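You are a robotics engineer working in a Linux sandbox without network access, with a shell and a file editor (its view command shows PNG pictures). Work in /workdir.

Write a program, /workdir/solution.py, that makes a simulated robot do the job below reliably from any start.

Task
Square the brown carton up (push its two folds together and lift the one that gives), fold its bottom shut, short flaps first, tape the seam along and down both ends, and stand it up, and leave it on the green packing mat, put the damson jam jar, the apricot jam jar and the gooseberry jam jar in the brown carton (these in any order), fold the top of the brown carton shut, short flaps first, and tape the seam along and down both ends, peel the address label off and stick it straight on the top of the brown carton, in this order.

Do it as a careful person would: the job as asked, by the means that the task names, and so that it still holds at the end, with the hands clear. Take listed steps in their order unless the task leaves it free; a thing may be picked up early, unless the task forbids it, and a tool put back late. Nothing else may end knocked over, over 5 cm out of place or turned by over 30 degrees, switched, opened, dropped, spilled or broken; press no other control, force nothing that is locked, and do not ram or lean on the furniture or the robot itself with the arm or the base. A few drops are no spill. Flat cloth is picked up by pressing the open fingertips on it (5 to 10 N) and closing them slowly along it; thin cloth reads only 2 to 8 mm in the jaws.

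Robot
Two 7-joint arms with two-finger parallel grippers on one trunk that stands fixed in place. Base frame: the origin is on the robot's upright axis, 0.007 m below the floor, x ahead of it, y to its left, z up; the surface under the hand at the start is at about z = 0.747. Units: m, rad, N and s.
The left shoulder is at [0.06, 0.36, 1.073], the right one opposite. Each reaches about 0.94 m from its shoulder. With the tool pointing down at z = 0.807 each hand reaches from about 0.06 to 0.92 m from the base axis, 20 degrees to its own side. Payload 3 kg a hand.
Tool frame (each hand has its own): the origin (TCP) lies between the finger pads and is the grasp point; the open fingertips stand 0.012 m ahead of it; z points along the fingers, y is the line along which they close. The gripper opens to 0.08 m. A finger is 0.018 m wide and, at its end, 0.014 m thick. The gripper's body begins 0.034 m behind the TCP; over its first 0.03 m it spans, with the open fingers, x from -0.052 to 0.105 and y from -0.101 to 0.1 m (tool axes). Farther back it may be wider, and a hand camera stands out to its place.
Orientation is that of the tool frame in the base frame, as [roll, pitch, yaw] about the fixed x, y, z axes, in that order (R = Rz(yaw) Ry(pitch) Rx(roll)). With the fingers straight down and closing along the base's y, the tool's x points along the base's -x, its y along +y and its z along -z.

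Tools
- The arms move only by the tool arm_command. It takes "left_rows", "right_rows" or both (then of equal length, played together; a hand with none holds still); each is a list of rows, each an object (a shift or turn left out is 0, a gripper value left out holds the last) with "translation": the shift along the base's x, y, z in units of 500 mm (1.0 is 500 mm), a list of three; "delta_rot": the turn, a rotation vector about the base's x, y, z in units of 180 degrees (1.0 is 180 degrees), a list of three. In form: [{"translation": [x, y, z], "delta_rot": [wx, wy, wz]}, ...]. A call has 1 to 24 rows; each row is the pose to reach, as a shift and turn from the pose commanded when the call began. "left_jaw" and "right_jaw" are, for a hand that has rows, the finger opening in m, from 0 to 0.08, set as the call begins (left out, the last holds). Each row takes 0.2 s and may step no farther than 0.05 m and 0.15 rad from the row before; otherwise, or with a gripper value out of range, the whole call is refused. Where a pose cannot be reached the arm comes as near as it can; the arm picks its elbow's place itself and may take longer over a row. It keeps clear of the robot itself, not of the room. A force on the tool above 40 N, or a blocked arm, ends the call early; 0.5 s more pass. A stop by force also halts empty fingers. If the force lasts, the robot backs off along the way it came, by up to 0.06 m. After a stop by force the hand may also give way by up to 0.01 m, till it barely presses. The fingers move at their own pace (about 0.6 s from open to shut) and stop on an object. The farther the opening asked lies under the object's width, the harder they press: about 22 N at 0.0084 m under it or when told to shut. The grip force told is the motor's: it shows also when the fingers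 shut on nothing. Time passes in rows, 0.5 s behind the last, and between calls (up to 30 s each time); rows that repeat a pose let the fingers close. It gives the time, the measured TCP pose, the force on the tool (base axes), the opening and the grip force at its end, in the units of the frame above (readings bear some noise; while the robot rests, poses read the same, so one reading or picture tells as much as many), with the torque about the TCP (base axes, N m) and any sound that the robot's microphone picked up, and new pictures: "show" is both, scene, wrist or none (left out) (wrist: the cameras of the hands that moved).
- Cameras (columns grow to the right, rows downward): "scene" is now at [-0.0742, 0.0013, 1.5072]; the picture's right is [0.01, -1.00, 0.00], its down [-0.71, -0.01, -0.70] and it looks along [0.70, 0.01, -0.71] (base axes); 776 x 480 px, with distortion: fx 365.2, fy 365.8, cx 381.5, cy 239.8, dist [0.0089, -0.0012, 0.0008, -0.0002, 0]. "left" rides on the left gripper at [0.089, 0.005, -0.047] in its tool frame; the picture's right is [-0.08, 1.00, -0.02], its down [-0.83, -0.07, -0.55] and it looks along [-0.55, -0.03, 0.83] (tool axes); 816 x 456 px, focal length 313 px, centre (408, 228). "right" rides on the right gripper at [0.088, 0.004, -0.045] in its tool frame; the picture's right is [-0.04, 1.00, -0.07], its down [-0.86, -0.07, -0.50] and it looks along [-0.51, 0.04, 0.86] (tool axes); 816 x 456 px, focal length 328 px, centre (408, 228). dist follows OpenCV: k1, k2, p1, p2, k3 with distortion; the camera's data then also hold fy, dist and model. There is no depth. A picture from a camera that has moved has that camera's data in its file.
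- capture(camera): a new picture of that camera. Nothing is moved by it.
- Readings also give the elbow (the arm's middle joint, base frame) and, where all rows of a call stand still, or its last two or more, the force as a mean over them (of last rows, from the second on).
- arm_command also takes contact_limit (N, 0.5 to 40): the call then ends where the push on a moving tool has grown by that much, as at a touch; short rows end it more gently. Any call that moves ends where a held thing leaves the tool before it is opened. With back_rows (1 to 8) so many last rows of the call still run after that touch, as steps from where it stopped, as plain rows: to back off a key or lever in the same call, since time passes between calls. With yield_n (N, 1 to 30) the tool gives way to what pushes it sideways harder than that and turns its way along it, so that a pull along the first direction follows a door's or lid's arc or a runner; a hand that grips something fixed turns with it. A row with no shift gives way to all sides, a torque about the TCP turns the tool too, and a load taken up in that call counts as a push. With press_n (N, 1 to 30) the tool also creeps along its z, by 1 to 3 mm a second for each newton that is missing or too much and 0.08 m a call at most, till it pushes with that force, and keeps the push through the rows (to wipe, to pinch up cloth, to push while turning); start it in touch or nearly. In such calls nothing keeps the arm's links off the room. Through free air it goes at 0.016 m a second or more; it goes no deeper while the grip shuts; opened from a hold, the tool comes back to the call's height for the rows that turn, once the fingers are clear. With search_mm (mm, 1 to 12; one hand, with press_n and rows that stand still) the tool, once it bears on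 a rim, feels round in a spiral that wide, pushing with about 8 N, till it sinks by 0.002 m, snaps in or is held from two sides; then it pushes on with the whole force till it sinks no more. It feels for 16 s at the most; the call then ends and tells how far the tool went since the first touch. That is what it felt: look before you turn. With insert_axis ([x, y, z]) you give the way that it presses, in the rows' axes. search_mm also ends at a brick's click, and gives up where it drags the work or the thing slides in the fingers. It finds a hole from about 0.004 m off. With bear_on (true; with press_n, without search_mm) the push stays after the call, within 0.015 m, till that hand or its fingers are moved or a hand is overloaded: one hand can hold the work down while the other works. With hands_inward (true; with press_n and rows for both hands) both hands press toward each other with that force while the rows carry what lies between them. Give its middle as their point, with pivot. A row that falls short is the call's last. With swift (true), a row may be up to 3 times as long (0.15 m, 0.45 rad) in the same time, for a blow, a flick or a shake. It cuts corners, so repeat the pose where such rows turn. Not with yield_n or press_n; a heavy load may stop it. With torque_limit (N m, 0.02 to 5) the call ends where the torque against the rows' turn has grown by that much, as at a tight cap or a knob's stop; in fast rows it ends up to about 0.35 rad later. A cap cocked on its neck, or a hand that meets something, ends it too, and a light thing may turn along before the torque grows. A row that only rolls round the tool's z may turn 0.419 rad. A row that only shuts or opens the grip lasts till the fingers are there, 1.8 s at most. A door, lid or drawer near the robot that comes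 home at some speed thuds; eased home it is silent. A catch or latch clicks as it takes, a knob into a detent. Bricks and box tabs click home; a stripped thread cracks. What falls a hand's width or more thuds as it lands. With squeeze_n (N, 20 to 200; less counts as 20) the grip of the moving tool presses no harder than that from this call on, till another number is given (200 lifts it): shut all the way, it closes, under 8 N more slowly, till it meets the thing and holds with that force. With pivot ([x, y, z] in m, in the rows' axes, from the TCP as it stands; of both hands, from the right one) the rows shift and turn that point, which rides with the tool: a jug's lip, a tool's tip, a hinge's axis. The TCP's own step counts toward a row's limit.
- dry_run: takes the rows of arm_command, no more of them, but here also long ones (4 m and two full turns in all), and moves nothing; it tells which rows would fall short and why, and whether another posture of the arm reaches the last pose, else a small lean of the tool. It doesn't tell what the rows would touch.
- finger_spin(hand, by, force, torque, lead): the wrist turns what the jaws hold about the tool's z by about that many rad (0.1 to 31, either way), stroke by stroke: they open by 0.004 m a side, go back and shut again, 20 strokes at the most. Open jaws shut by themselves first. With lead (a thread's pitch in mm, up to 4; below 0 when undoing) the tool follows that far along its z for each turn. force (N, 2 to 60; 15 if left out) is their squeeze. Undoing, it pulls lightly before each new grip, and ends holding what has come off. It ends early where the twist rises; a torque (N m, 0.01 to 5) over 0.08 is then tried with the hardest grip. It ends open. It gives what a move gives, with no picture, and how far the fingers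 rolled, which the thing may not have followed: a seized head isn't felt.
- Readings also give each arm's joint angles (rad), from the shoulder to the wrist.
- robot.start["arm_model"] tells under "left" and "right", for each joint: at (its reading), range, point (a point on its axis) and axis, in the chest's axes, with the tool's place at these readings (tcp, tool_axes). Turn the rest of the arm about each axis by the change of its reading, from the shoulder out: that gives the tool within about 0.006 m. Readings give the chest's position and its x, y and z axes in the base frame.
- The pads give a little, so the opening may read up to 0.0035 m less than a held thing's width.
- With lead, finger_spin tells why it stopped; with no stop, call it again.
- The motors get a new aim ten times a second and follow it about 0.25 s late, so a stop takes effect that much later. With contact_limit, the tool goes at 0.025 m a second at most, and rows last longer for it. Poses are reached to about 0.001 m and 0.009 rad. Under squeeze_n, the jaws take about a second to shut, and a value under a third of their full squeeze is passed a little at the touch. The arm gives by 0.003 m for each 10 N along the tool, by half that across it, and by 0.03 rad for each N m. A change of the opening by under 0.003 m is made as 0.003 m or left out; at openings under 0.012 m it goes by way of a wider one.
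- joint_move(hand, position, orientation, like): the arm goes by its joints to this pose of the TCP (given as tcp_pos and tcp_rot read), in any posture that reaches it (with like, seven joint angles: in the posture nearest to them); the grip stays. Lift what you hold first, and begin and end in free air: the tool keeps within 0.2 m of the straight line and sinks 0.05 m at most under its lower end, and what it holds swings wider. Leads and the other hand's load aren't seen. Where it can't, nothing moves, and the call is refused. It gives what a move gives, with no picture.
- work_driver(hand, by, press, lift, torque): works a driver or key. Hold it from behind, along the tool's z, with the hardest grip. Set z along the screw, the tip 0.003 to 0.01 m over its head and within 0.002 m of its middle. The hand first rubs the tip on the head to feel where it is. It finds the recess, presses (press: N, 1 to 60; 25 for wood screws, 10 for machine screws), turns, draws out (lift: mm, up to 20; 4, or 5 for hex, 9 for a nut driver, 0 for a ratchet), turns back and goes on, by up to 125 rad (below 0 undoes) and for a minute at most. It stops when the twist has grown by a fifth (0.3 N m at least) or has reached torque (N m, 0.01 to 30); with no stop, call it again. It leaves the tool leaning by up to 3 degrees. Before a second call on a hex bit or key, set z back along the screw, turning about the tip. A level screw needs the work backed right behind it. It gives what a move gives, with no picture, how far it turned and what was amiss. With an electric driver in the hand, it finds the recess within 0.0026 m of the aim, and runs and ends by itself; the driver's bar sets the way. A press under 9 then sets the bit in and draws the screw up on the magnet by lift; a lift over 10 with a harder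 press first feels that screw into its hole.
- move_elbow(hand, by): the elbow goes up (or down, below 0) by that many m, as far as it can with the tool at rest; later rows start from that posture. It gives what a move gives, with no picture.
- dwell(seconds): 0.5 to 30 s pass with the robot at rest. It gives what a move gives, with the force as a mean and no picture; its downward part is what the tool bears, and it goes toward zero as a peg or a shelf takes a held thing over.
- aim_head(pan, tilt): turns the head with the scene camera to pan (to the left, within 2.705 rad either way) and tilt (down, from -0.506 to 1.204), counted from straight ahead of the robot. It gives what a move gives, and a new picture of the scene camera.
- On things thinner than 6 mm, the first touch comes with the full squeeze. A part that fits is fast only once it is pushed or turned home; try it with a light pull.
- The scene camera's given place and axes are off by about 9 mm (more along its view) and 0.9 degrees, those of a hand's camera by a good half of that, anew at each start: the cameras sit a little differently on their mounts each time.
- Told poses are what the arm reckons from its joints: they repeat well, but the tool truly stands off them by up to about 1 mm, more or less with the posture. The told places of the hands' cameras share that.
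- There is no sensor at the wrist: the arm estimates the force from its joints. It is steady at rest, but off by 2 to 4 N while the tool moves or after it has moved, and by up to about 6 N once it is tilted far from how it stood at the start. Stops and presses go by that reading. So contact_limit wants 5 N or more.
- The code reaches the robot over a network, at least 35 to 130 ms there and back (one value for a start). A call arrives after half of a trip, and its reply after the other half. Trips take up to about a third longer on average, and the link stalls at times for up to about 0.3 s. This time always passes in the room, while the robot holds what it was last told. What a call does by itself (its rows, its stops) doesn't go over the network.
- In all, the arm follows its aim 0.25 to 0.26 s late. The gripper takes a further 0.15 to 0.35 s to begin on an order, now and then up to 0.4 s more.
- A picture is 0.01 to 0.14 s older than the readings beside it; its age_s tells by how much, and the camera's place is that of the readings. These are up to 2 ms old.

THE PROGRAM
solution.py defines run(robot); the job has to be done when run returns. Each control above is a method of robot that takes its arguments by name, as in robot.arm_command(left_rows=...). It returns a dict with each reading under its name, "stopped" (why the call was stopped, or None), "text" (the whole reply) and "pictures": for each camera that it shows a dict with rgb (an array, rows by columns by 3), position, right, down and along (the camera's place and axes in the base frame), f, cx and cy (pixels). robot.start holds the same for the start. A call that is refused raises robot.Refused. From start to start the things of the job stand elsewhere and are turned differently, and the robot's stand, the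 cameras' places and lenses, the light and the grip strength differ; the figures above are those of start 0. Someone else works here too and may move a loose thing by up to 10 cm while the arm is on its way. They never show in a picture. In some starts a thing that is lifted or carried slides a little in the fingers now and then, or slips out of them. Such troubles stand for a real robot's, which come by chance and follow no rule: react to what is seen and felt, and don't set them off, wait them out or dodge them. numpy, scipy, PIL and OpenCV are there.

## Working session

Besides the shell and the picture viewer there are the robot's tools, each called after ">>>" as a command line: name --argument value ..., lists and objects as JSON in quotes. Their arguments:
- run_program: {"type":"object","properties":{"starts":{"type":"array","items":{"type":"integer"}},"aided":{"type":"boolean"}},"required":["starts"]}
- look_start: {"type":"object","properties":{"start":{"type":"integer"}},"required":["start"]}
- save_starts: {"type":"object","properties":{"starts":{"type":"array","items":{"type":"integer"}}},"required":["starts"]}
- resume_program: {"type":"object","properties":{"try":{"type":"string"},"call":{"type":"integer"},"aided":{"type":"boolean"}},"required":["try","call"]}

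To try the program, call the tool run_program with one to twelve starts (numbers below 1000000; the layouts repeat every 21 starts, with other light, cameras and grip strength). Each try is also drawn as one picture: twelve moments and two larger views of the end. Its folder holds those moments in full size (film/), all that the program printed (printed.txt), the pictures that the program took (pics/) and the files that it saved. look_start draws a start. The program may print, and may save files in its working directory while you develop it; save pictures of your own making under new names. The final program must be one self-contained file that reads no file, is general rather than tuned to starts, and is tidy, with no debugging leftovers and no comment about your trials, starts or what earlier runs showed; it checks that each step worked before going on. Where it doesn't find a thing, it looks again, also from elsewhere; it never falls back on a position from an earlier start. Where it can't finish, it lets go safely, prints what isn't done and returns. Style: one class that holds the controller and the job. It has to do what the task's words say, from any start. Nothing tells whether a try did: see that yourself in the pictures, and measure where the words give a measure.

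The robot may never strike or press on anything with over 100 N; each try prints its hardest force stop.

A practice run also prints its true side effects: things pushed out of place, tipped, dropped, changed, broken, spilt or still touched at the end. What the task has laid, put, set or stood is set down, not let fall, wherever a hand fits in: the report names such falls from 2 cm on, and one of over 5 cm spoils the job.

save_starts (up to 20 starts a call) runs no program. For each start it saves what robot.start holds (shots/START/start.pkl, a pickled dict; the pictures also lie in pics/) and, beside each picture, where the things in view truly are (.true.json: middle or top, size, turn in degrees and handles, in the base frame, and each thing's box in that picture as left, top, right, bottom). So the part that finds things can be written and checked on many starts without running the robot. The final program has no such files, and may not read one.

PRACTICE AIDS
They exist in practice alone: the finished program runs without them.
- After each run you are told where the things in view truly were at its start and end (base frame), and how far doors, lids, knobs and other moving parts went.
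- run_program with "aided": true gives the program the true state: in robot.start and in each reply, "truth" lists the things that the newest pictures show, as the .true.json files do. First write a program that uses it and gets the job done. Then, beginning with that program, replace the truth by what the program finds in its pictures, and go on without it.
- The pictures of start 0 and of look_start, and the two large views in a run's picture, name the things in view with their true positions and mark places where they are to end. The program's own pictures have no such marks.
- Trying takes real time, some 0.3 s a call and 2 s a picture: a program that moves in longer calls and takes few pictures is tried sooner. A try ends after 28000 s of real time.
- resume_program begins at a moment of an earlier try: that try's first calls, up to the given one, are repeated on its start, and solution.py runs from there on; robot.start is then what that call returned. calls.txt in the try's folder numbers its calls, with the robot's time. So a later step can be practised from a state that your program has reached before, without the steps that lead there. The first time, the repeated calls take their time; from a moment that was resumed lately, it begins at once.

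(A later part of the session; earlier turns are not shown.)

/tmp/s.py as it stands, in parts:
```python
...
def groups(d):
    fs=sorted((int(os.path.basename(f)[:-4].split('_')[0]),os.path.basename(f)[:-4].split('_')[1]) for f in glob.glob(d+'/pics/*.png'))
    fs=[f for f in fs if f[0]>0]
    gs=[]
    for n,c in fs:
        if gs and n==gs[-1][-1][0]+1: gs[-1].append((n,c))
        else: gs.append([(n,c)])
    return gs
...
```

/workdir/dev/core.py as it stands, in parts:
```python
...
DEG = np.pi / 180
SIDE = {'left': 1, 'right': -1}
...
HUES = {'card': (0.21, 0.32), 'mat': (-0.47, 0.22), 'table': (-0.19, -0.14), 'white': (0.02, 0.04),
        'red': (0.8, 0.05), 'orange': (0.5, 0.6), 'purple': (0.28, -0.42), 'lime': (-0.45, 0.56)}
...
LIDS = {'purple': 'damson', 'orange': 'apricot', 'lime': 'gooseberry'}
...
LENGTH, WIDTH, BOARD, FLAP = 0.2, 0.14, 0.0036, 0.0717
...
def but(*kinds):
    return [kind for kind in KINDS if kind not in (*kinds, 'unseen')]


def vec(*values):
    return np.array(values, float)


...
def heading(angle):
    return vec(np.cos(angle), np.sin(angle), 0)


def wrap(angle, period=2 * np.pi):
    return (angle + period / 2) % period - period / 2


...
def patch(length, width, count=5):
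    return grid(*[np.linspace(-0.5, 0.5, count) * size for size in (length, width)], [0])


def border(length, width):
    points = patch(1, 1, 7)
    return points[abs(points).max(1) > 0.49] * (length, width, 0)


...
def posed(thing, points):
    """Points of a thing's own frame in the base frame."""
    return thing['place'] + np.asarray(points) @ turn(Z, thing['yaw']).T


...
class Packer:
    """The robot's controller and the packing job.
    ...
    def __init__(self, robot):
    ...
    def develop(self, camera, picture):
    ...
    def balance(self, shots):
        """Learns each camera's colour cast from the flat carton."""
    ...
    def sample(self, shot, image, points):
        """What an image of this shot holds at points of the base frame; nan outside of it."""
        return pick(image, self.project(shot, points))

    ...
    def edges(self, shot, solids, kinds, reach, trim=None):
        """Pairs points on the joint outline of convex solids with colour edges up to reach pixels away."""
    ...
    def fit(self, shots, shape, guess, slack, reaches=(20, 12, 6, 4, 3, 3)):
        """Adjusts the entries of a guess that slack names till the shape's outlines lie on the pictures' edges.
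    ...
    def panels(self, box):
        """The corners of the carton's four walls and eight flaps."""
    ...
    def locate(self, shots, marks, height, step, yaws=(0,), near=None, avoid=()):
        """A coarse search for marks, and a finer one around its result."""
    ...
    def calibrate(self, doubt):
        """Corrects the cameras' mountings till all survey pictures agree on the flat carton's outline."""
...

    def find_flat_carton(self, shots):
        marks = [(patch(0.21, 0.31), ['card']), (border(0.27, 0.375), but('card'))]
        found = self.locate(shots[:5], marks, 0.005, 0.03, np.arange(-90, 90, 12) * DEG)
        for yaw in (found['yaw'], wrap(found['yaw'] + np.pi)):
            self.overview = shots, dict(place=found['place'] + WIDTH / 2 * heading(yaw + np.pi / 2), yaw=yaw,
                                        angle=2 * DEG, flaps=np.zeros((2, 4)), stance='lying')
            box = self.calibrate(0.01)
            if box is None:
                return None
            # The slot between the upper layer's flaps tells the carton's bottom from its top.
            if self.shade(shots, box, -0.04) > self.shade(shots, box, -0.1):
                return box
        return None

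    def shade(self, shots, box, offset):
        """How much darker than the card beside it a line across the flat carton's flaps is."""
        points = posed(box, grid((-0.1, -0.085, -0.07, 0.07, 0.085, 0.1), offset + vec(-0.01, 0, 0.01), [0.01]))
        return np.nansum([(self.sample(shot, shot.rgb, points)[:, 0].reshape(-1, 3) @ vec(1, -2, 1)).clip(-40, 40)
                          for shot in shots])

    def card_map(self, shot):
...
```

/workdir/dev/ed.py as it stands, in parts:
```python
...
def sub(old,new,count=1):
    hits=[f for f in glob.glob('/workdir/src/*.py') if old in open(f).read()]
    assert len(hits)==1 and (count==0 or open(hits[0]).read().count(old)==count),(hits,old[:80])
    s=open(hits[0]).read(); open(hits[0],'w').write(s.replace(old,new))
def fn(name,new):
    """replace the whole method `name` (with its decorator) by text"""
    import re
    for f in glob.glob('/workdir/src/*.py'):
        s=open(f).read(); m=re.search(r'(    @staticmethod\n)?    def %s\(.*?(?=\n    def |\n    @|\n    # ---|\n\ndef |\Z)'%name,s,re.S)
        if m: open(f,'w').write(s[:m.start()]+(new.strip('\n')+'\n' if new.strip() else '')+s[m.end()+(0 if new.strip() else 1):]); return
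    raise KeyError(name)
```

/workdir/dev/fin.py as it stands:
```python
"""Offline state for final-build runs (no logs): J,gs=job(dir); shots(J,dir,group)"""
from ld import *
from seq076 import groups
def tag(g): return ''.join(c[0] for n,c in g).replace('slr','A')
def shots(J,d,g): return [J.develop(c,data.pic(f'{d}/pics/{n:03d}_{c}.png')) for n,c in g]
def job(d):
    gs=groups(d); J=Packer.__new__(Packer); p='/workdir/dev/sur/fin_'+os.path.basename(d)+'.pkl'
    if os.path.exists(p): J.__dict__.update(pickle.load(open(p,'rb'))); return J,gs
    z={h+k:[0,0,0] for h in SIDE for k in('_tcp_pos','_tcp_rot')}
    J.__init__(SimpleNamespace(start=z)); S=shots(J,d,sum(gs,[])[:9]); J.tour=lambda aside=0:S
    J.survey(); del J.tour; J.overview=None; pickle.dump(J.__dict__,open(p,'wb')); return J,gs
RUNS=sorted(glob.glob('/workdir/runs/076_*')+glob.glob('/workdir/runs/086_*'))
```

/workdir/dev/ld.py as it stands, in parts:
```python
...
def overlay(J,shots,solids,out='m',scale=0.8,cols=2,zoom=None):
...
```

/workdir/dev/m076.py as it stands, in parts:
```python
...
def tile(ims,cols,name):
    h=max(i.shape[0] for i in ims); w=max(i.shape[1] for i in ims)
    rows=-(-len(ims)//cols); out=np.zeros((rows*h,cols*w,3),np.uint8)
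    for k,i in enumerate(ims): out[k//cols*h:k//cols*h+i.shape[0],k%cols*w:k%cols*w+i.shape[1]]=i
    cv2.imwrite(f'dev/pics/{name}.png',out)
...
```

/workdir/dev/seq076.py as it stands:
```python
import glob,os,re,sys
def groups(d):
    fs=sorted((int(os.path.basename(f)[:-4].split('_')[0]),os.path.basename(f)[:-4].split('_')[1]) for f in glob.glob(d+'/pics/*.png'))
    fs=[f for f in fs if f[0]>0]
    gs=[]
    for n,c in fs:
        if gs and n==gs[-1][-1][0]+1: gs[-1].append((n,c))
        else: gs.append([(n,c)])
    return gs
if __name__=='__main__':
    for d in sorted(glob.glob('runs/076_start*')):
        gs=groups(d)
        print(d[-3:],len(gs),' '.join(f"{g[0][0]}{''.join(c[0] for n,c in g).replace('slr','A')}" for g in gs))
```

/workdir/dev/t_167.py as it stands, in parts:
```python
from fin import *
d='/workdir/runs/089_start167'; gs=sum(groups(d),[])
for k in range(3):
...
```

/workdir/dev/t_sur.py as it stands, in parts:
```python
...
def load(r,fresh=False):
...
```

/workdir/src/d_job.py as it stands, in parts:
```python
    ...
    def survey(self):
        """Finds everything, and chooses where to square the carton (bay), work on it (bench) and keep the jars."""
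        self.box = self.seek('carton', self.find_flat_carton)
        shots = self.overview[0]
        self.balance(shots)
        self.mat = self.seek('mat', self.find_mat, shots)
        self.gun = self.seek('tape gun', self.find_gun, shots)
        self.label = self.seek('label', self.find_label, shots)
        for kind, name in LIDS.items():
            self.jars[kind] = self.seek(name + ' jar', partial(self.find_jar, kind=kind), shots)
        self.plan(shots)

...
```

```bash
cd /workdir/dev; export OMP_NUM_THREADS=1; cat > t_167b.py <<'E'
from fin import *
d='/workdir/runs/089_start167'; gs=sum(groups(d),[])
J=Packer.__new__(Packer); z={h+k:[0,0,0] for h in SIDE for k in('_tcp_pos','_tcp_rot')}
J.__init__(SimpleNamespace(start=z)); S=shots(J,d,gs[:9])
box=dict(place=vec(0.686,0.125,0.744), yaw=0.328,angle=2 * DEG, flaps=np.zeros((2, 4)), stance='lying')
mounting = vec(0.003, 0.003, 0.009, 0.006, 0.006, 0.006)
slack = dict(place=vec(0.02, 0.02, 0.01), yaw=0.1, scene=2 * mounting, left=mounting, right=mounting)
PAL=np.uint8([(60,120,170),(60,140,40),(170,110,60),(240,240,240),(30,30,220),(0,140,255),(170,40,140),(60,255,120),(20,20,20),(128,128,128)])
ims=[]
for rep in range(2):
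    b = J.fit(S, J.carton_shape, {**box,**J.trim}, slack, (24, 16, 10, 6, 4, 3, 3)); J.trim={c:b[c] for c in J.trim}
    print(b['place'],b['match'],J.trim)
    for s in S:
        e=J.edges(s,J.panels(b),('card','orange'),3); print(s.camera,len(e[1]),e[3], np.nanmedian(J.sample(s,s.hue,J.panels(b).mean(1)),0))
    ims+=[cv2.resize(PAL[s.kind],(480,280),interpolation=cv2.INTER_AREA) for s in (S[0],S[3],S[4])]
    J.box=b; J.balance(S); print(J.cast)
tile(ims+[cv2.resize(i,(480,280)) for i in overlay(J,[S[0],S[3],S[4]],J.panels(b),None,1.0,3)],3,'m')
E
python3 t_167b.py
```

```text
[0.686 0.125 0.745] 0.44248234106962664 {'scene': array([-0.001, -0.   ,  0.003,  0.004, -0.004,  0.006]), 'left': array([ 0.005, -0.003, -0.005, -0.002,  0.   , -0.002]), 'right': array([-0.   , -0.001,  0.   ,  0.003, -0.001, -0.001])}
scene 81 109 [0.124 0.211]
left 172 211 [0.194 0.192]
right 4 165 [0.12 0.18]
left 217 256 [0.206 0.189]
right 6 229 [0.114 0.18 ]
left 265 275 [0.206 0.188]
right 0 249 [0.11  0.184]
left 236 272 [0.201 0.188]
right 2 209 [0.123 0.177]
{'scene': array([-0.086, -0.109]), 'left': array([-0.008, -0.131]), 'right': array([-0.092, -0.139])}
[0.686 0.124 0.744] 0.8615618661257607 {'scene': array([-0.   ,  0.   ,  0.005,  0.005, -0.004,  0.012]), 'left': array([ 0.005, -0.004, -0.004, -0.003, -0.001, -0.001]), 'right': array([-0.003, -0.001,  0.005,  0.005, -0.002,  0.001])}
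scene 110 110 [0.21 0.32]
left 192 203 [0.202 0.324]
right 164 164 [0.212 0.319]
left 251 252 [0.215 0.32 ]
right 229 232 [0.207 0.32 ]
left 275 275 [0.214 0.319]
right 225 251 [0.203 0.323]
left 249 272 [0.209 0.319]
right 209 210 [0.213 0.315]
{'scene': array([-0.086, -0.109]), 'left': array([-0.008, -0.131]), 'right': array([-0.091, -0.14 ])}
```

View /workdir/pics/m.png

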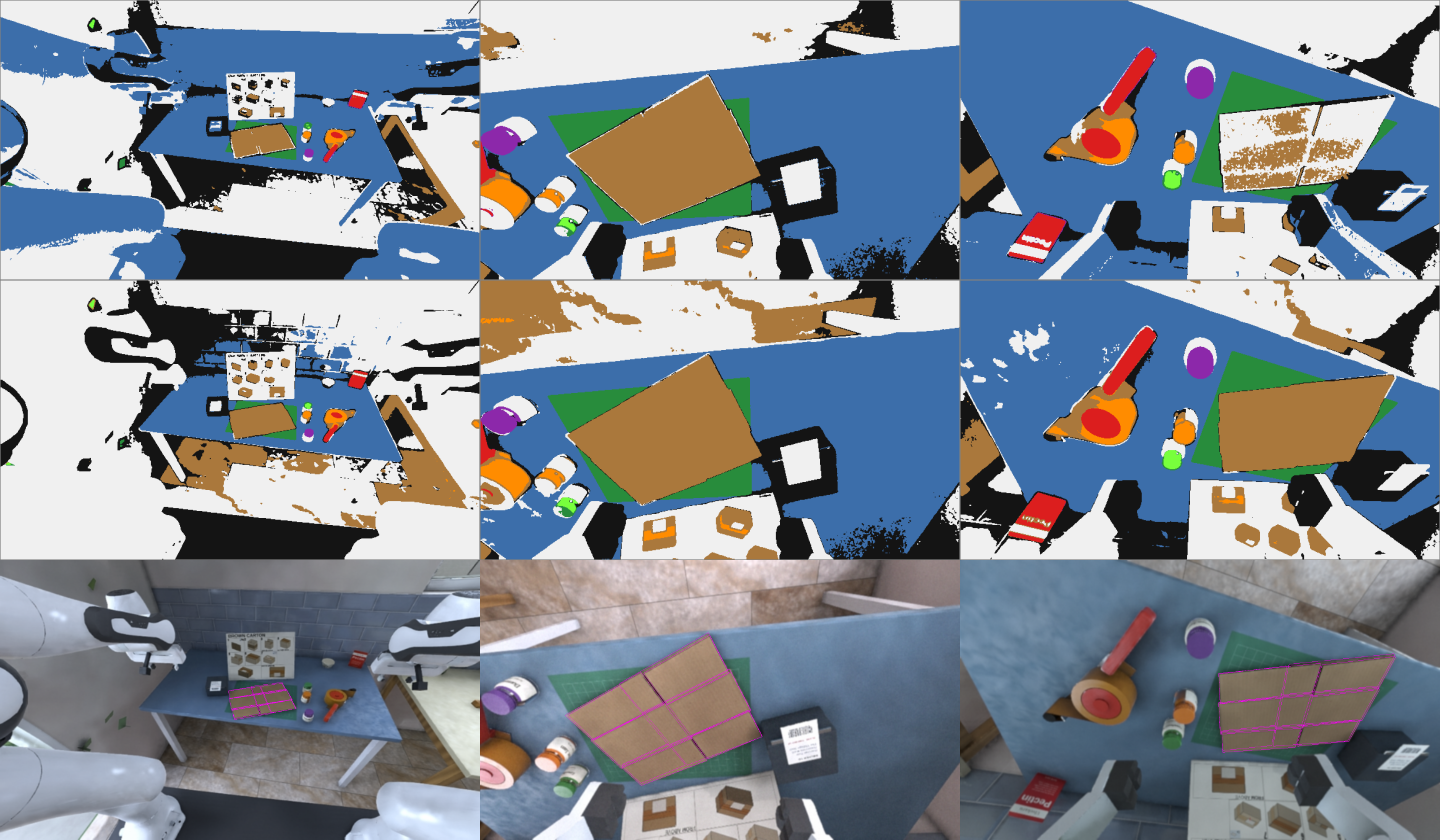

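```bash
cd /workdir/dev; export OMP_NUM_THREADS=1; nproc; cat > t_cast.py <<'E'
from fin import *
from multiprocessing import Pool
def allruns():
    R={}
    for d in sorted(glob.glob('/workdir/runs/0[6-9]*_start*')):
        g=sum(groups(d),[])[:9]
        if [c for n,c in g]==['scene']+['left','right']*4 and g[0][0]<12: R[int(d.split('start')[-1])]=d
    return [R[k] for k in sorted(R)]
def fresh():
    J=Packer.__new__(Packer); z={h+k:[0,0,0] for h in SIDE for k in('_tcp_pos','_tcp_rot')}
    J.__init__(SimpleNamespace(start=z)); return J
def one(d):
    J=fresh(); S=shots(J,d,sum(groups(d),[])[:9]); J.tour=lambda aside=0:S
    try: J.survey()
    except RuntimeError as e: return d,str(e)
    del J.tour; J.overview=None; J.robot=None
    return d,J.__dict__
if __name__=='__main__':
    R=allruns(); print(len(R)); t=time.time()
    with Pool(os.cpu_count()) as p: out=dict(p.map(one,R,1))
    pickle.dump(out,open(sys.argv[1],'wb')); print(time.time()-t)
    ok={d:v for d,v in out.items() if not isinstance(v,str)}; print([(d,v) for d,v in out.items() if isinstance(v,str)])
    C=np.array([[v['cast'][c] for c in('scene','left','right')] for v in ok.values()])
    print('mean',C.mean(0),'sd',C.std(0),'min',C.min(0),'max',C.max(0),sep='\n')
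    print('common sd',C.mean(1).std(0),'own sd',(C-C.mean(1,keepdims=True)).std((0,1)))
    for n,f in dict(box=lambda v:v['box']['match'],mat=lambda v:v['mat']['match'],gun=lambda v:v['gun']['match'],label=lambda v:v['label']['match'],**{k:(lambda v,k=k:v['jars'][k]['score']) for k in LIDS}).items():
        print(n,[(d.split('start')[-1],round(float(f(ok[d])),3)) for d in sorted(ok,key=lambda d:f(ok[d]))[:7]],'median',np.median([f(v) for v in ok.values()]).round(3))
E
timeout 570 python3 t_cast.py sur_old.pkl
```

```text
1
104
474.68740725517273
[('/workdir/runs/089_start167', 'the carton is not to be found')]
mean
[[ 0.001  0.008]
 [-0.01   0.007]
 [-0.011  0.014]]
sd
[[0.058 0.077]
 [0.061 0.067]
 [0.057 0.071]]
min
[[-0.216 -0.164]
 [-0.146 -0.145]
 [-0.136 -0.16 ]]
max
[[0.127 0.196]
 [0.112 0.174]
 [0.156 0.21 ]]
common sd [0.043 0.057] own sd [0.04  0.044]
box [('100', 0.473), ('164', 0.505), ('147', 0.532), ('124', 0.559), ('95', 0.578), ('155', 0.667), ('165', 0.728)] median 0.853
mat [('141', 0.452), ('99', 0.483), ('78', 0.486), ('162', 0.49), ('148', 0.491), ('76', 0.491), ('139', 0.495)] median 0.625
gun [('100', 0.495), ('112', 0.544), ('164', 0.556), ('172', 0.6), ('130', 0.621), ('68', 0.627), ('131', 0.629)] median 0.707
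label [('100', 0.496), ('164', 0.685), ('96', 0.707), ('142', 0.728), ('123', 0.728), ('81', 0.747), ('168', 0.766)] median 0.916
purple [('87', 0.247), ('88', 0.262), ('108', 0.263), ('168', 0.266), ('92', 0.275), ('77', 0.275), ('166', 0.277)] median 0.418
orange [('140', 0.126), ('78', 0.13), ('77', 0.134), ('119', 0.15), ('151', 0.159), ('161', 0.167), ('169', 0.169)] median 0.378
lime [('164', 0.071), ('127', 0.08), ('148', 0.098), ('122', 0.117), ('85', 0.117), ('143', 0.128), ('142', 0.129)] median 0.293
```

```bash
cd /workdir; grep -n "\.hue\|\.cast\|sort_colours\|balance(\|calibrate(" src/*.py; cat dev/ed.py; cp -r src dev/src_089; cat dev/build.py
```

```text
src/a_head.py:134:        self.cast = {camera: np.zeros(2) for camera in self.trim}
src/c_see.py:14:        self.sort_colours(shot)
src/c_see.py:17:    def sort_colours(self, shot):
src/c_see.py:19:        shot.hue = -np.diff(np.log(shot.rgb + 4)) - np.float32(self.cast[shot.camera])
src/c_see.py:20:        shot.kind = np.int8(np.argmin([((shot.hue - np.float32(hue)) ** 2).sum(-1) for hue in HUES.values()], axis=0))
src/c_see.py:27:    def balance(self, shots):
src/c_see.py:30:        for camera in self.cast:
src/c_see.py:31:            hues = [self.sample(shot, shot.hue, points) for shot in shots if shot.camera == camera]
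src/c_see.py:32:            self.cast[camera] += np.nan_to_num(np.nanmedian(hues, (0, 1)) - HUES['card'])
src/c_see.py:34:            self.sort_colours(shot)
src/c_see.py:207:    def calibrate(self, doubt):
src/c_see.py:226:            box = self.calibrate(0.01)
src/d_job.py:113:        self.balance(shots)
src/d_job.py:266:        self.calibrate(0.0004)
src/d_job.py:542:        tints = [self.sample(shot, shot.hue, strips).sum(-1).reshape(-1, 4) @ vec(-0.5, 0.5, 0.5, -0.5)
import glob
def sub(old,new,count=1):
    hits=[f for f in glob.glob('/workdir/src/*.py') if old in open(f).read()]
    assert len(hits)==1 and (count==0 or open(hits[0]).read().count(old)==count),(hits,old[:80])
    s=open(hits[0]).read(); open(hits[0],'w').write(s.replace(old,new))
def fn(name,new):
    """replace the whole method `name` (with its decorator) by text"""
    import re
    for f in glob.glob('/workdir/src/*.py'):
        s=open(f).read(); m=re.search(r'(    @staticmethod\n)?    def %s\(.*?(?=\n    def |\n    @|\n    # ---|\n\ndef |\Z)'%name,s,re.S)
        if m: open(f,'w').write(s[:m.start()]+(new.strip('\n')+'\n' if new.strip() else '')+s[m.end()+(0 if new.strip() else 1):]); return
    raise KeyError(name)
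#!/usr/bin/env python3
"""build.py [final] | [first=N last=N state=run/call extra=file]"""
import sys,base64,glob,py_compile,os
os.chdir('/workdir')
a=dict(x.split('=') if '=' in x else (x,1) for x in sys.argv[1:])
core=''.join(open(f).read() for f in sorted(glob.glob('src/*.py')))
open('dev/core.py','w').write(core)
if 'final' not in a:
    st='';n0=0
    if 'state' in a:
        r,n=a['state'].split('/'); n0=int(n); st=base64.b64encode(open(glob.glob('runs/%s*/state_%s.pkl'%(r,n))[0],'rb').read()).decode()
    core+='\nFIRST,LAST,N0,STATE=%s,%s,%d,%r\n'%(a.get('first',0),a.get('last',None),int(a.get('n0',n0)),st)+open('dev/wrap.py').read()
    if 'extra' in a: core+=open(a['extra']).read()
open('solution.py','w').write(core); py_compile.compile('solution.py',doraise=True); os.system('date'); print(core.count('\n'),'lines')
```

```bash
cd /workdir; sed -n 1,108p src/d_job.py; sed -n 152,420p src/d_job.py
```

```text
    # ------------------------------------------------------------------ keeping track

    def tour(self, aside=0.0):
        """Pictures of the whole table, with the hands' cameras turned every way."""
        def pose(hand, x, y, z, bearing, tilt):
            return vec(x - aside, SIDE[hand] * (y + aside), z + aside), leaning(heading(SIDE[hand] * bearing * DEG), tilt)

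        for hand in SIDE:
            self.swing(hand, pose(hand, 0.5, 0.42, 1.1, 180, 10))
        shots = self.look('scene', *SIDE)
        for view in ((0.56, 0.19, 1.03, 165, 0), (0.68, 0.24, 1.03, 30, -15), (0.64, 0.24, 1.08, 90, 15)):
            self.move_both(pose, view, jaw=0.08)
            shots += self.look(*SIDE)
        return shots

    def seek(self, name, find, shots=None):
        """Finds a thing in the given pictures, or else in new ones from elsewhere."""
        found = find(shots) if shots else None
        for aside in (0.0, 0.04, 0.08):
            found = found or find(self.tour(aside))
        if not found:
            raise RuntimeError(f'the {name} is not to be found')
        return found

    def home_in(self, hand, name, find, thing, hover):
        """Hovers over a thing and follows it till it is seen where the hand expects it."""
        def is_expected(found):
            return (found and np.linalg.norm(found['place'] - thing['place']) < 0.012
                    and abs(wrap(found.get('yaw', 0) - thing.get('yaw', 0))) < 10 * DEG)

        for _ in range(5):
            hover(thing)
            seen = find(self.look(hand, 'scene'), near=thing['place'])
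            if is_expected(seen):
                return seen
            self.shift(hand, 0.06 * Z)
            if not seen:
                self.let_go()
                seen = self.seek(name, find)
                if is_expected(seen):
                    hover(seen)
                    return seen
            thing = seen
        raise RuntimeError(f'the {name} cannot be pinned down')

    def expect(self, stance, place, yaw):
        """The carton as it would be in another stance and place."""
        return {**self.box, 'stance': stance, 'yaw': yaw, 'place': vec(*place[:2], self.table + STANCES[stance][1])}

    def inspect(self, loose=None, others=()):
        """Looks at the carton from three sides; others are the stances that it may have instead of the expected."""
        for aside in (0.0, 0.05, 0.1):
            self.stand_by(aside=aside)
            self.move_both(self.aim.get, (), jaw=0.08)
            self.shots = self.look('scene', *SIDE)
            box = self.find_carton(self.shots, self.box, loose)
            if box['match'] < 0.55:
                guesses = [self.expect(stance, box['place'], self.box['yaw'] + quarter * np.pi / 2)
                           for stance in {self.box['stance'], *others} for quarter in (0, -1, 1)]
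                guesses += [{**self.box, 'angle': angle * DEG} for angle in (2, 45) if loose == 'angle']
                box = max([box] + [self.find_carton(self.shots, guess, loose) for guess in guesses],
                          key=lambda found: found['score'])
            if box['match'] > 0.35:
                self.box = box
                return
        raise RuntimeError('the carton is not to be made out')

    def check_unmoved(self):
        """Breaks off if card now shows where the last look saw the table, or the mat where it saw card."""
        before, now = self.shots[0], self.look('scene')[0]
        pixels = self.project(now, self.table_top(0.005, near=self.box['place'], span=0.3)[:, None] + ring(0.005, [0], 6))
        changed = (self.shows(before, pixels, ['table', 'mat']) & self.shows(now, pixels, ['card'])
                   | self.shows(before, pixels, ['card']) & self.shows(now, pixels, ['mat']))
        if changed.all(1).sum() > 25:
            raise InterruptedError('the carton has moved')

    def attempt(self, action, *arguments):
        try:
            action(*arguments)
            return True
        except InterruptedError:
            self.let_go()
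            return False

    def achieve(self, action, done, tries=3, **expected):
        """Repeats an action on the carton, with a look after each time, till it has worked."""
        for _ in range(tries):
            if done():
                return True
            self.attempt(action)
            self.inspect(**expected)
        return done()

    @staticmethod
    def require(fact, failure):
        if not fact:
            raise RuntimeError(failure)

    def is_at(self, goal, distance, angle):
        return (np.linalg.norm((self.box['place'] - goal['place'])[:2]) < distance
                and abs(wrap(self.box['yaw'] - goal['yaw'])) < angle * DEG)

    def ahead_and_left(self):
        return turn(Z, self.box['yaw']).T[:2]

    # ------------------------------------------------------------------ making room

    def lift_jar(self, kind):
        """Takes a jar by its lid with the right hand; returns the tool's axes."""
        def finger_room(jar, out):
            gaps = [np.linalg.norm(jar['place'] + offset * np.cross(out, Z) - other['place'])
                    for name, other in self.jars.items() if name != kind for offset in (-0.04, 0.04)]
            return min([0.037, *gaps])

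        def grip_pose(jar, above):
            reach = (jar['place'] - SHOULDER) * (1, 1, 0)
            lack = np.linalg.norm(reach) - 0.75
            out = max((turn(Z, twist) @ unit(reach) for twist in (0, 0.3, -0.3, 0.6, -0.6)), key=partial(finger_room, jar))
            axes = leaning(out, -280 * lack / (out @ unit(reach))) if lack > 0.02 else leaning(-out, 0)
            return vec(*jar['place'][:2], self.table + JAR_GRIP) - above * axes[:, 2], axes

        def hover(jar):
            self.swing('right', grip_pose(jar, 0.16))
            self.move('right', grip_pose(jar, 0.056), jaw=0.062)

        find = partial(self.find_jar, kind=kind)
        jar = self.jars[kind] = self.home_in('right', LIDS[kind] + ' jar', find, self.jars[kind], hover)
        self.move('right', moved(grip_pose(jar, 0), 0.03 * Z), grip_pose(jar, 0), step=0.008)
        self.grasp('right', 0.034, 0.056)
        self.shift('right', 0.03 * Z, step=0.006)
        self.move('right', grip_pose(jar, 0.1), step=0.02)
        return self.aim['right'][1]

    def park_jar(self, kind):
        spot, axes = self.spots[kind], self.lift_jar(kind)
        down = vec(*spot[:2], self.table + JAR_GRIP), axes
        self.move('right', moved(down, 0.09 * Z), moved(down, 0.018 * Z), step=0.025)
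        self.jars[kind] = {'place': spot + JAR * Z}
        self.parked.add(kind)
        self.move('right', down, step=0.004)
        self.grip('right', 0.062)
        self.shift('right', 0.13 * Z)

    def make_room(self):
        self.survey()
        for kind in sorted(LIDS, key=lambda lid: np.linalg.norm(self.jars[lid]['place'] - SHOULDER)):
            self.require(any(self.attempt(self.park_jar, kind) for _ in range(4)), 'a jar is in the way')
        self.inspect()
        self.achieve(self.drag, lambda: self.is_at(self.bay, 0.008, 4), tries=6)
        self.require(self.is_at(self.bay, 0.02, 12), 'the flat carton will not slide')

    def drag(self):
        """Slides the flat carton toward the bay under the fingertips; circling helps it to follow a wide turn."""
        hand = 'left' if max(posed(thing, -0.06 * Y)[1] for thing in (self.box, self.bay)) > 0.03 else 'right'
        twist = np.clip(wrap(self.bay['yaw'] - self.box['yaw']), -1.6, 1.6)
        bearing = (wrap(self.box['yaw'] + twist / 2 - SIDE[hand] * 0.6, np.pi) + SIDE[hand] * (np.pi / 2 + 0.6)
                   - twist / 2)

        def pose(thing, share, height):
            return posed(thing, vec(0, -0.06, height)), leaning(heading(bearing + share * twist), 0)

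        self.shift('right' if hand == 'left' else 'left', -0.15 * SIDE[hand] * Y)
        self.swing(hand, pose(self.box, 0, 0.16))
        self.move(hand, pose(self.box, 0, 0.1), jaw=0.08)
        self.check_unmoved()
        self.move(hand, pose(self.box, 0, 0.029), step=0.015)
        self.touch(hand, 0.02)
        height = self.aim[hand][0][2] - self.table
        circles = int(abs(twist) / (35 * DEG) + 0.8)
        way = [pose(self.bay, 0 if circles else 1.2, height)]
        way += [moved(pose(self.bay, 1.15 * k, height), 0.02 * (X - heading(2 * np.pi * circles * k)))
                for k in np.linspace(0, 1, 12 * circles + 1)[1:]]
        self.move(hand, *way, step=0.014)
        self.box = self.expect('lying', self.bay['place'], self.box['yaw'] + 0.9 * twist)
        self.shift(hand, 0.2 * Z)

    # ------------------------------------------------------------------ erecting the carton

    def fold_pose(self, hand, across, height, tilt):
        """The fingertips' inner edge beside the lying carton."""
        left = self.ahead_and_left()[1]
        point = vec(*self.box['place'][:2], self.felt.get(hand, self.table) + height) + across * left
        return tip(point, leaning(SIDE[hand] * left, tilt), -0.009)

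    def push_square(self):
        """Pushes the two folds together, lifts the right one and bends it past square, for it springs back."""
        start = max(self.box['angle'] / DEG, 2) if self.box['angle'] > 5 * DEG else 2

        def pose(hand, angle, gap=0.0, above=0.0):
            eased = min(1, angle / 34)
            slide = np.diff(np.interp((start, angle), (25, 70), (0, -0.04)))[0]
            if hand == 'left':
                across = 0.0927 + 0.006 * eased + np.interp(angle, (68, 84, 92), (0, 0.012, 0.026))
                return self.fold_pose(hand, across + slide + gap, 0.0025 + 0.005 * eased + above, 7.5 + 10.5 * eased)
            across = -0.092 - 0.007 * eased - WIDTH * np.cos(angle * DEG)
            height = 0.0045 + WIDTH * np.sin(angle * DEG) - 0.005 * eased + np.interp(angle, (100, 135), (0, 0.002))
            return self.fold_pose(hand, across + slide - gap, height + above, 4)

        self.move_both(pose, (start, 0.018, 0.11), jaw=0.05)
        self.check_unmoved()
        self.move_both(pose, (start, 0.018, 0.005), step=0.02)
        if not self.felt and start == 2:
            self.feel_table()
        self.move_both(pose, (start, 0.014), (start,), step=0.004)
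        self.move_both(pose, *[(angle,) for angle in np.linspace(start, max(start, 92), 46)])
        left = self.ahead_and_left()[1]
        self.shift('left', 0.01 * left, 0.02 * left + 0.1 * Z, 0.17 * left + 0.2 * Z)
        self.move('right', *[pose('right', angle) for angle in range(94, 135, 2)])
        self.wait(8)
        self.move('right', *[pose('right', angle, 0, 0.002) for angle in range(130, 99, -5)], pose('right', 96, 0, 0.012),
                  pose('right', 92, 0, 0.08))
        self.box = {**self.box, 'angle': np.pi / 2, 'place': self.box['place'] - 0.04 * (start < 45) * left}

    def feel_table(self):
        """Touches the table beside both folds, and tunes the cameras to the height found."""
        felt = {}
        for hand, across in (('right', -0.255), ('left', 0.115)):
            self.move(hand, self.fold_pose(hand, across, 0.007, 0))
            felt[hand] = self.table + 0.007 - self.touch(hand, 0.02)
            self.shift(hand, 0.006 * Z)
        self.felt, self.table = felt, np.mean(list(felt.values()))
        self.calibrate(0.0004)
        self.box = self.expect('lying', self.box['place'], self.box['yaw'])

    def square_up(self):
        self.achieve(self.push_square, lambda: self.box['angle'] > 80 * DEG, tries=4, loose='angle')
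        self.require(self.box['angle'] > 70 * DEG, 'the carton will not open')

    def tip_up(self, stance, yaw):
        """Takes the lying carton by its upper near flap and tips it up over its far edge onto the bench."""
        ahead, left = self.ahead_and_left()
        corners = (self.panels(self.box) - vec(0, 0, self.table)) @ turn(Z, self.box['yaw'])
        depth = STANCES[stance][1]
        middle = corners[::3].mean((0, 1))
        height = corners[::3].mean(1)[:, 2].max()
        length = depth + 0.056 + (SHORT_RIM if self.box['stance'] == 'on end' else LONG_RIM)
        edge = ahead * (middle[0] + depth) + left * middle[1] + self.table * Z
        x, y, _ = self.bench['place']
        goal = vec(min(x, 0.66 - 0.3 * y * (stance == 'upright')), y, self.table)
        reach = edge - length * ahead - SHOULDER
        skew = np.clip(np.arctan2(reach[1], reach[0]) - 30 * DEG - wrap(self.box['yaw']), -0.3, 0.15)

        def pose(share, back=0.0):
            tilt = turn(Z, wrap(self.box['yaw']) * (1 - share)) @ turn(Y, share * np.pi / 2)
            pivot = edge + share * (goal - height / 2 * X - edge)
            return pivot + tilt @ vec(-length - back, 0, height), tilt @ frame(heading(skew), -Y)

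        self.swing('right', moved(pose(0, 0.03), (0.33 - height) * Z))
        self.move('right', pose(0, 0.045), jaw=0.04, step=0.03)
        self.check_unmoved()
        self.move('right', pose(0), step=0.015)
        self.grasp('right', 0.0015, 0.008)
        self.move('right', *[pose(share) for share in np.linspace(0.125, 1, 8)], step=0.015, swivel=0.07)
        self.box = self.expect(stance, goal, yaw)
        self.grip('right', 0.04)
        self.shift('right', 0.04 * Z, vec(-0.06, -0.04, 0.09), step=0.02)

    def pinch_pose(self, box, wall, aside=0.0, tilt=15):
        """The hand on the standing flap in that direction of the carton's frame; the far one is bent in, for reach."""
        side = turn(Z, box['yaw'] + wall[0] * np.cos(self.box['angle'])) @ np.cross(wall, Z)
        crease = posed(box, wall * (END, FLANK, 0) + (SHORT_RIM if wall[0] else LONG_RIM) * Z)
        bend = turn(side, 5 * DEG * wall[0])
        return crease + aside * side + bend @ Z * 0.057, bend @ leaning(side, tilt)

    def slide_to(self, goal, wall):
        """Slides and turns the standing carton by one flap."""
        start = dict(self.box)

        def pose(share):
            return self.pinch_pose({'place': start['place'] + share * (goal['place'] - start['place']) * (1, 1, 0),
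                                    'yaw': start['yaw'] + share * wrap(goal['yaw'] - start['yaw'])}, wall)

        self.move('right', moved(pose(0), 0.045 * Z), jaw=0.05)
        self.check_unmoved()
        self.move('right', pose(0), step=0.015)
        self.grasp('right', 0.0015, 0.008)
        self.move('right', *[pose(share) for share in np.linspace(0.125, 1, 8)], step=0.015, swivel=0.1)
        self.box = self.expect(start['stance'], goal['place'], goal['yaw'])
        self.grip('right', 0.04)
        self.shift('right', 0.04 * Z, vec(-0.04, -0.04, 0.08), step=0.02)

    def crease_bottom_short_flaps(self):
        """Bends both short flaps deep into the inverted carton, so that they spring back to level."""
        def pose(hand, outward, height, tilt=30):
            out = SIDE[hand] * self.ahead_and_left()[0]
            axes = leaning(out, tilt, self.ahead_and_left()[1])
            return tip(self.box['place'] + out * (END + outward) + Z * (SHORT_RIM + height), axes, y=-SIDE[hand] * 0.04)

        for hand in SIDE:
            self.swing(hand, pose(hand, 0.03, 0.15))
        self.move_both(pose, (0.03, 0.1), jaw=0.08)
        self.check_unmoved()
        self.move_both(pose, (0.03, 0.055))
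        way = [(-0.035, 0.02), (-0.03, 0), (-0.028, -0.018), (-0.024, -0.026), (-0.019, -0.03, 25)]
        self.move_both(pose, (-0.02, 0.045), *way, (-0.016, -0.031, 22.5), step=0.008)
        self.wait(10)
        self.box['flaps'][BOTTOM, SHORT] = np.pi / 2
        self.move_both(pose, *way[::-1], (-0.035, 0.04), (0, 0.14), step=0.012)

    def flap_pose(self, hand, angle, radius, tilt, above=0.0, face=1):
        """Both fingertips on the outer (face 1) or inner face of the long flap on that hand's side."""
        out = SIDE[hand] * self.ahead_and_left()[1]
        point = self.on_flap(out, FLANK, LONG_RIM + above, angle, radius, face)
        return tip(point, leaning(out, tilt), -0.0085 * face)

    def end_flap_pose(self, hand, angle, radius, above=0.0, *, face, tilt, aside, finger):
        """One fingertip on a short flap: the near one for the left hand, the far one for the right."""
        ahead, out = SIDE[hand] * self.ahead_and_left()
        axes = leaning(out, tilt)
        point = self.on_flap(-ahead, END, SHORT_RIM + above, angle, radius, face) + aside * out
        return tip(point, axes, 0.0085, -finger * np.sign(axes[:, 1] @ ahead))

    def on_flap(self, out, distance, rim, angle, radius, face):
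        cos, sin = np.cos(angle * DEG), np.sin(angle * DEG)
        return (self.box['place'] + out * distance + Z * rim + radius * (Z * cos - out * sin)
                + face * BOARD / 2 * (out * cos + Z * sin))

    def crease_bottom_long_flaps(self):
        self.move_both(self.flap_pose, (-25, 0.055, 20, 0.06), jaw=0.04)
        self.check_unmoved()
        self.move_both(self.flap_pose, (-25, 0.055, 20))
        way = [(angle, np.interp(angle, (15, 60), (0.052, 0.045)), 20) for angle in (0, 15, 30, 45, 60, 72, 83, 95)]
        self.move_both(self.flap_pose, *way, step=0.008, softly=True)
        self.wait(10)
        self.box['flaps'][BOTTOM, LONG] = 52 * DEG
        self.move_both(self.flap_pose, *way[:2:-1], (20, 0.09, 20), (0, 0.13, 20), step=0.012)

    def shut_bottom(self):
        def flaps(which):
            return self.box['flaps'][BOTTOM, which].min() / DEG

        def turn_to(goal):
            return self.achieve(lambda: self.slide_to(goal, -Y), lambda: self.is_at(goal, 0.035, 9))

        self.require(self.achieve(lambda: self.tip_up('inverted', np.pi / 2), lambda: self.box['stance'] == 'inverted',
                                  others=['lying']), 'the carton will not stand on its top flaps')
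        place = np.minimum(self.bench['place'], (0.665, 1, 1))
        for _ in range(3):
            self.require(turn_to({'place': place, 'yaw': np.pi / 2}), 'the carton will not turn')
            self.box['flaps'][BOTTOM, SHORT] = 0
            self.achieve(self.crease_bottom_short_flaps, lambda: flaps(SHORT) > 45, loose=BOTTOM)
            self.require(turn_to({'place': place + 0.01 * X, 'yaw': 2 * DEG}), 'the carton will not turn')
            if self.achieve(self.crease_bottom_long_flaps, lambda: flaps(LONG) > 35, tries=2, loose=BOTTOM):
                return
        raise RuntimeError('the bottom flaps will not fold')

    def tumble(self):
        """Takes the inverted carton between both hands and lays it on its far end."""
        start, left = self.box['place'], self.ahead_and_left()[1]
        goal = self.expect('on end', vec(0.7, self.bench['place'][1]), self.box['yaw'])

        def pose(hand, gap, share, above=0.0):
            out, tilt = SIDE[hand] * left, turn(left, share * np.pi / 2)
            hold = start + share * (goal['place'] - start) + tilt @ (0.022 * Z - 0.055 * np.cross(left, Z))
            return tip(hold + (0.074 + gap) * out + above * Z, tilt @ turn(left, -38 * DEG) @ frame(-out, Z))

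        for hand in SIDE:
            self.swing(hand, pose(hand, 0.07, 0, 0.16))
        self.move_both(pose, (0.04, 0, 0.07), jaw=0.04)
        self.check_unmoved()
        self.move_both(pose, (0.015, 0, 0.02), (0.01, 0), step=0.02)
        self.move_both(pose, (-0.006, 0), step=0.005)
        self.move_both(pose, *[(-0.006, k, 0.008 + 0.05 * abs(np.sin(np.pi * k)) ** 0.9) for k in np.linspace(0, 1, 13)],
                       step=0.01, swivel=0.07)
        self.box = goal
        self.move_both(pose, (-0.006, 1), (0.012, 1), step=0.004)
        self.move_both(pose, (0.02, 1, 0.04), (0.08, 1, 0.17), step=0.03)

    def stand_up(self):
        def turn_over():
            if self.box['stance'] == 'inverted':
                self.tumble()
            else:
                self.tip_up('upright', 0.0)

        self.require(self.achieve(turn_over, lambda: self.box['stance'] == 'upright', tries=6,
```

```bash
cd /workdir/dev; export OMP_NUM_THREADS=1; python3 - <<'E'
from ed import *
sub("""        self.sort_colours(shot)
        return shot
""","""        shot.hue = -np.diff(np.log(shot.rgb + 4))
        self.sort_colours(shot, self.cast[camera])
        return shot
""")
sub('''    def sort_colours(self, shot):
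        """Notes the hue and the kind of colour of each pixel."""
        shot.hue = -np.diff(np.log(shot.rgb + 4)) - np.float32(self.cast[shot.camera])
        shot.kind = np.int8(np.argmin([((shot.hue - np.float32(hue)) ** 2).sum(-1) for hue in HUES.values()], axis=0))
''','''    @staticmethod
    def sort_colours(shot, cast):
        """Notes the kind of colour of each pixel, allowing for the picture's colour cast."""
        hues = np.float32(np.array(list(HUES.values())) + cast)
        shot.kind = np.int8(np.argmin([((shot.hue - hue) ** 2).sum(-1) for hue in hues], axis=0))
''')
fn('balance','''
    def balance(self, shots, card):
        """Learns each camera's colour cast from points on the carton."""
        for camera in self.cast:
            hues = [self.sample(shot, shot.hue, card) for shot in shots if shot.camera == camera]
            self.cast[camera] = np.nan_to_num(np.nanmedian(hues, (0, 1)) - HUES['card'])
        for shot in shots:
            self.sort_colours(shot, self.cast[shot.camera])
''')
fn('find_flat_carton','''
    def find_flat_carton(self, shots):
        """Looks for the carton as if in plain, cool and warm light, and sets the cameras right by it."""
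        def find(warmth):
            for shot in shots[:5]:
                self.sort_colours(shot, warmth * vec(*HUES['card']))
            return self.locate(shots[:5], marks, 0.005, 0.03, np.arange(-90, 90, 12) * DEG)

        marks = [(patch(0.21, 0.31), ['card']), (border(0.27, 0.375), but('card'))]
        found = max(map(find, (0, -0.5, 0.5)), key=lambda likely: likely['score'])
        self.balance(shots, posed(found, patch(0.15, 0.25)))
        for yaw in (found['yaw'], wrap(found['yaw'] + np.pi)):
            self.overview = shots, dict(place=found['place'] + WIDTH / 2 * heading(yaw + np.pi / 2), yaw=yaw,
                                        angle=2 * DEG, flaps=np.zeros((2, 4)), stance='lying')
            box = self.calibrate(0.01)
            # The slot between the upper layer's flaps tells the carton's bottom from its top.
            if box and self.shade(shots, box, -0.04) > self.shade(shots, box, -0.1):
                return box
        return None
''')
sub("""        self.balance(shots)
""","")
E
(python3 t_cast.py sur_new.pkl > t_cast_new.txt 2>&1 &) ; sleep 575; cat t_cast_new.txt
```

```text
104
```

```bash
cd /workdir/dev; for i in $(seq 56); do pgrep -f t_cast.py >/dev/null || break; sleep 10; done; cat t_cast_new.txt; cat > t_cmp.py <<'E'
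from fin import *
A,B=[pickle.load(open(f,'rb')) for f in sys.argv[1:3]]
rows=[]
for d in A:
    a,b=A[d],B[d]
    if isinstance(a,str) or isinstance(b,str): continue
    g=lambda v:[v['box'],v['mat'],v['gun'],v['label'],*v['jars'].values()]
    rows.append((max(np.linalg.norm(p['place']-q['place']) for p,q in zip(g(a),g(b)))*1000,max(abs(wrap(p.get('yaw',0)-q.get('yaw',0))) for p,q in zip(g(a),g(b)))/DEG,max(abs(a['cast'][c]-b['cast'][c]).max() for c in a['cast']),d.split('start')[-1]))
for k in range(3): print([(r[3],round(float(r[k]),3)) for r in sorted(rows,key=lambda r:-r[k])[:8]])
E
python3 t_cmp.py sur_old.pkl sur_new.pkl
```

```text
104
601.3508908748627
[]
mean
[[-0.002  0.004]
 [-0.01   0.004]
 [-0.013  0.01 ]]
sd
[[0.058 0.078]
 [0.06  0.068]
 [0.057 0.072]]
min
[[-0.218 -0.165]
 [-0.147 -0.147]
 [-0.138 -0.162]]
max
[[0.125 0.195]
 [0.116 0.17 ]
 [0.154 0.205]]
common sd [0.043 0.059] own sd [0.04  0.043]
box [('140', 0.774), ('77', 0.78), ('98', 0.794), ('160', 0.799), ('94', 0.801), ('139', 0.803), ('119', 0.804)] median 0.863
mat [('141', 0.458), ('99', 0.483), ('78', 0.487), ('162', 0.49), ('148', 0.491), ('76', 0.494), ('127', 0.495)] median 0.628
gun [('112', 0.557), ('172', 0.596), ('130', 0.625), ('68', 0.625), ('131', 0.626), ('135', 0.641), ('75', 0.642)] median 0.707
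label [('96', 0.707), ('123', 0.731), ('81', 0.741), ('142', 0.761), ('168', 0.763), ('165', 0.767), ('75', 0.774)] median 0.917
purple [('87', 0.244), ('88', 0.254), ('108', 0.267), ('168', 0.272), ('77', 0.275), ('92', 0.282), ('135', 0.282)] median 0.419
orange [('78', 0.129), ('140', 0.13), ('77', 0.135), ('119', 0.139), ('151', 0.161), ('169', 0.166), ('161', 0.167)] median 0.376
lime [('127', 0.083), ('148', 0.095), ('164', 0.11), ('85', 0.117), ('122', 0.119), ('106', 0.13), ('143', 0.134)] median 0.299
[('100', 4.989), ('124', 1.538), ('164', 1.359), ('89', 0.673), ('75', 0.663), ('147', 0.656), ('68', 0.607), ('165', 0.51)]
[('100', 0.357), ('147', 0.321), ('137', 0.139), ('164', 0.12), ('114', 0.104), ('165', 0.071), ('163', 0.068), ('173', 0.06)]
[('75', 0.011), ('123', 0.01), ('84', 0.009), ('119', 0.009), ('80', 0.009), ('97', 0.008), ('81', 0.008), ('166', 0.008)]
```

```bash
cd /workdir/dev; export OMP_NUM_THREADS=1; cat > t_cast2.py <<'E'
from t_cast import *
B=pickle.load(open('sur_new.pkl','rb')); rng=np.random.default_rng(1)
ds=list(B)
for i in range(30):
    d=ds[rng.integers(len(ds))]; v=B[d]
    common=[(-.13,-.19),(.15,.2),(-.15,.15),(.15,-.15),(0,-.22),(-.2,0)][i%6]
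    want={c:vec(*common)+rng.normal(0,.045,2) for c in v['cast']}
    J=fresh(); S=[]
    for n,c in sum(groups(d),[])[:9]:
        p=dict(data.pic(f'{d}/pics/{n:03d}_{c}.png')); e=want[c]-v['cast'][c]
        p['rgb']=(np.float32(p['rgb'])*np.exp([e[0],0,-e[1]])).clip(0,255); S.append(J.develop(c,p))
    J.tour=lambda aside=0:S
    try:
        J.survey(); g=lambda v:[v['box'],v['mat'],v['gun'],v['label'],*v['jars'].values()]
        print(d[-3:],common,round(J.box['match'],2),round(max(np.linalg.norm(p['place']-q['place']) for p,q in zip(g(v),g(J.__dict__)))*1000,1),end=' | ')
    except RuntimeError as e: print('\nFAIL',d,want,e)
E
timeout 400 python3 t_cast2.py
```

```text
121 (-0.13, -0.19) 0.89 0.7 | 125 (0.15, 0.2) 0.82 1.3 | 119 (-0.15, 0.15) 0.83 0.6 | 153 (0.15, -0.15) 0.88 0.9 | 102 (0, -0.22) 0.84 0.2 | 128 (-0.2, 0) 0.83 1.9 | 
FAIL /workdir/runs/069_start119 {'scene': array([-0.185, -0.221]), 'left': array([-0.133, -0.233]), 'right': array([-0.134, -0.186])} the label is not to be found
138 (0.15, 0.2) 0.81 1.4 | 129 (-0.15, 0.15) 0.86 0.4 | 155 (0.15, -0.15) 0.9 1.5 | 120 (0, -0.22) 0.86 0.3 | t94 (-0.2, 0) 0.79 1.0 | 120 (-0.13, -0.19) 0.85 0.7 | 164 (0.15, 0.2) 0.83 2.5 | 130 (-0.15, 0.15) 0.89 0.3 | 113 (0.15, -0.15) 0.91 0.3 | t99 (0, -0.22) 0.84 0.3 | 107 (-0.2, 0) 0.85 0.5 | 121 (-0.13, -0.19) 0.88 1.0 | 141 (0.15, 0.2) 0.8 1.1 | 167 (-0.15, 0.15) 0.86 0.3 | 131 (0.15, -0.15) 0.86 0.9 | 167 (0, -0.22) 0.86 0.3 | 124 (-0.2, 0) 0.9 0.4 | t81 (-0.13, -0.19) 0.8 1.2 | 159 (0.15, 0.2) 0.83 1.5 | 162 (-0.15, 0.15) 0.84 0.4 | 138 (0.15, -0.15) 0.82 0.7 | 154 (0, -0.22) 0.86 1.3 | 103 (-0.2, 0) 0.88 0.7 | 
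```

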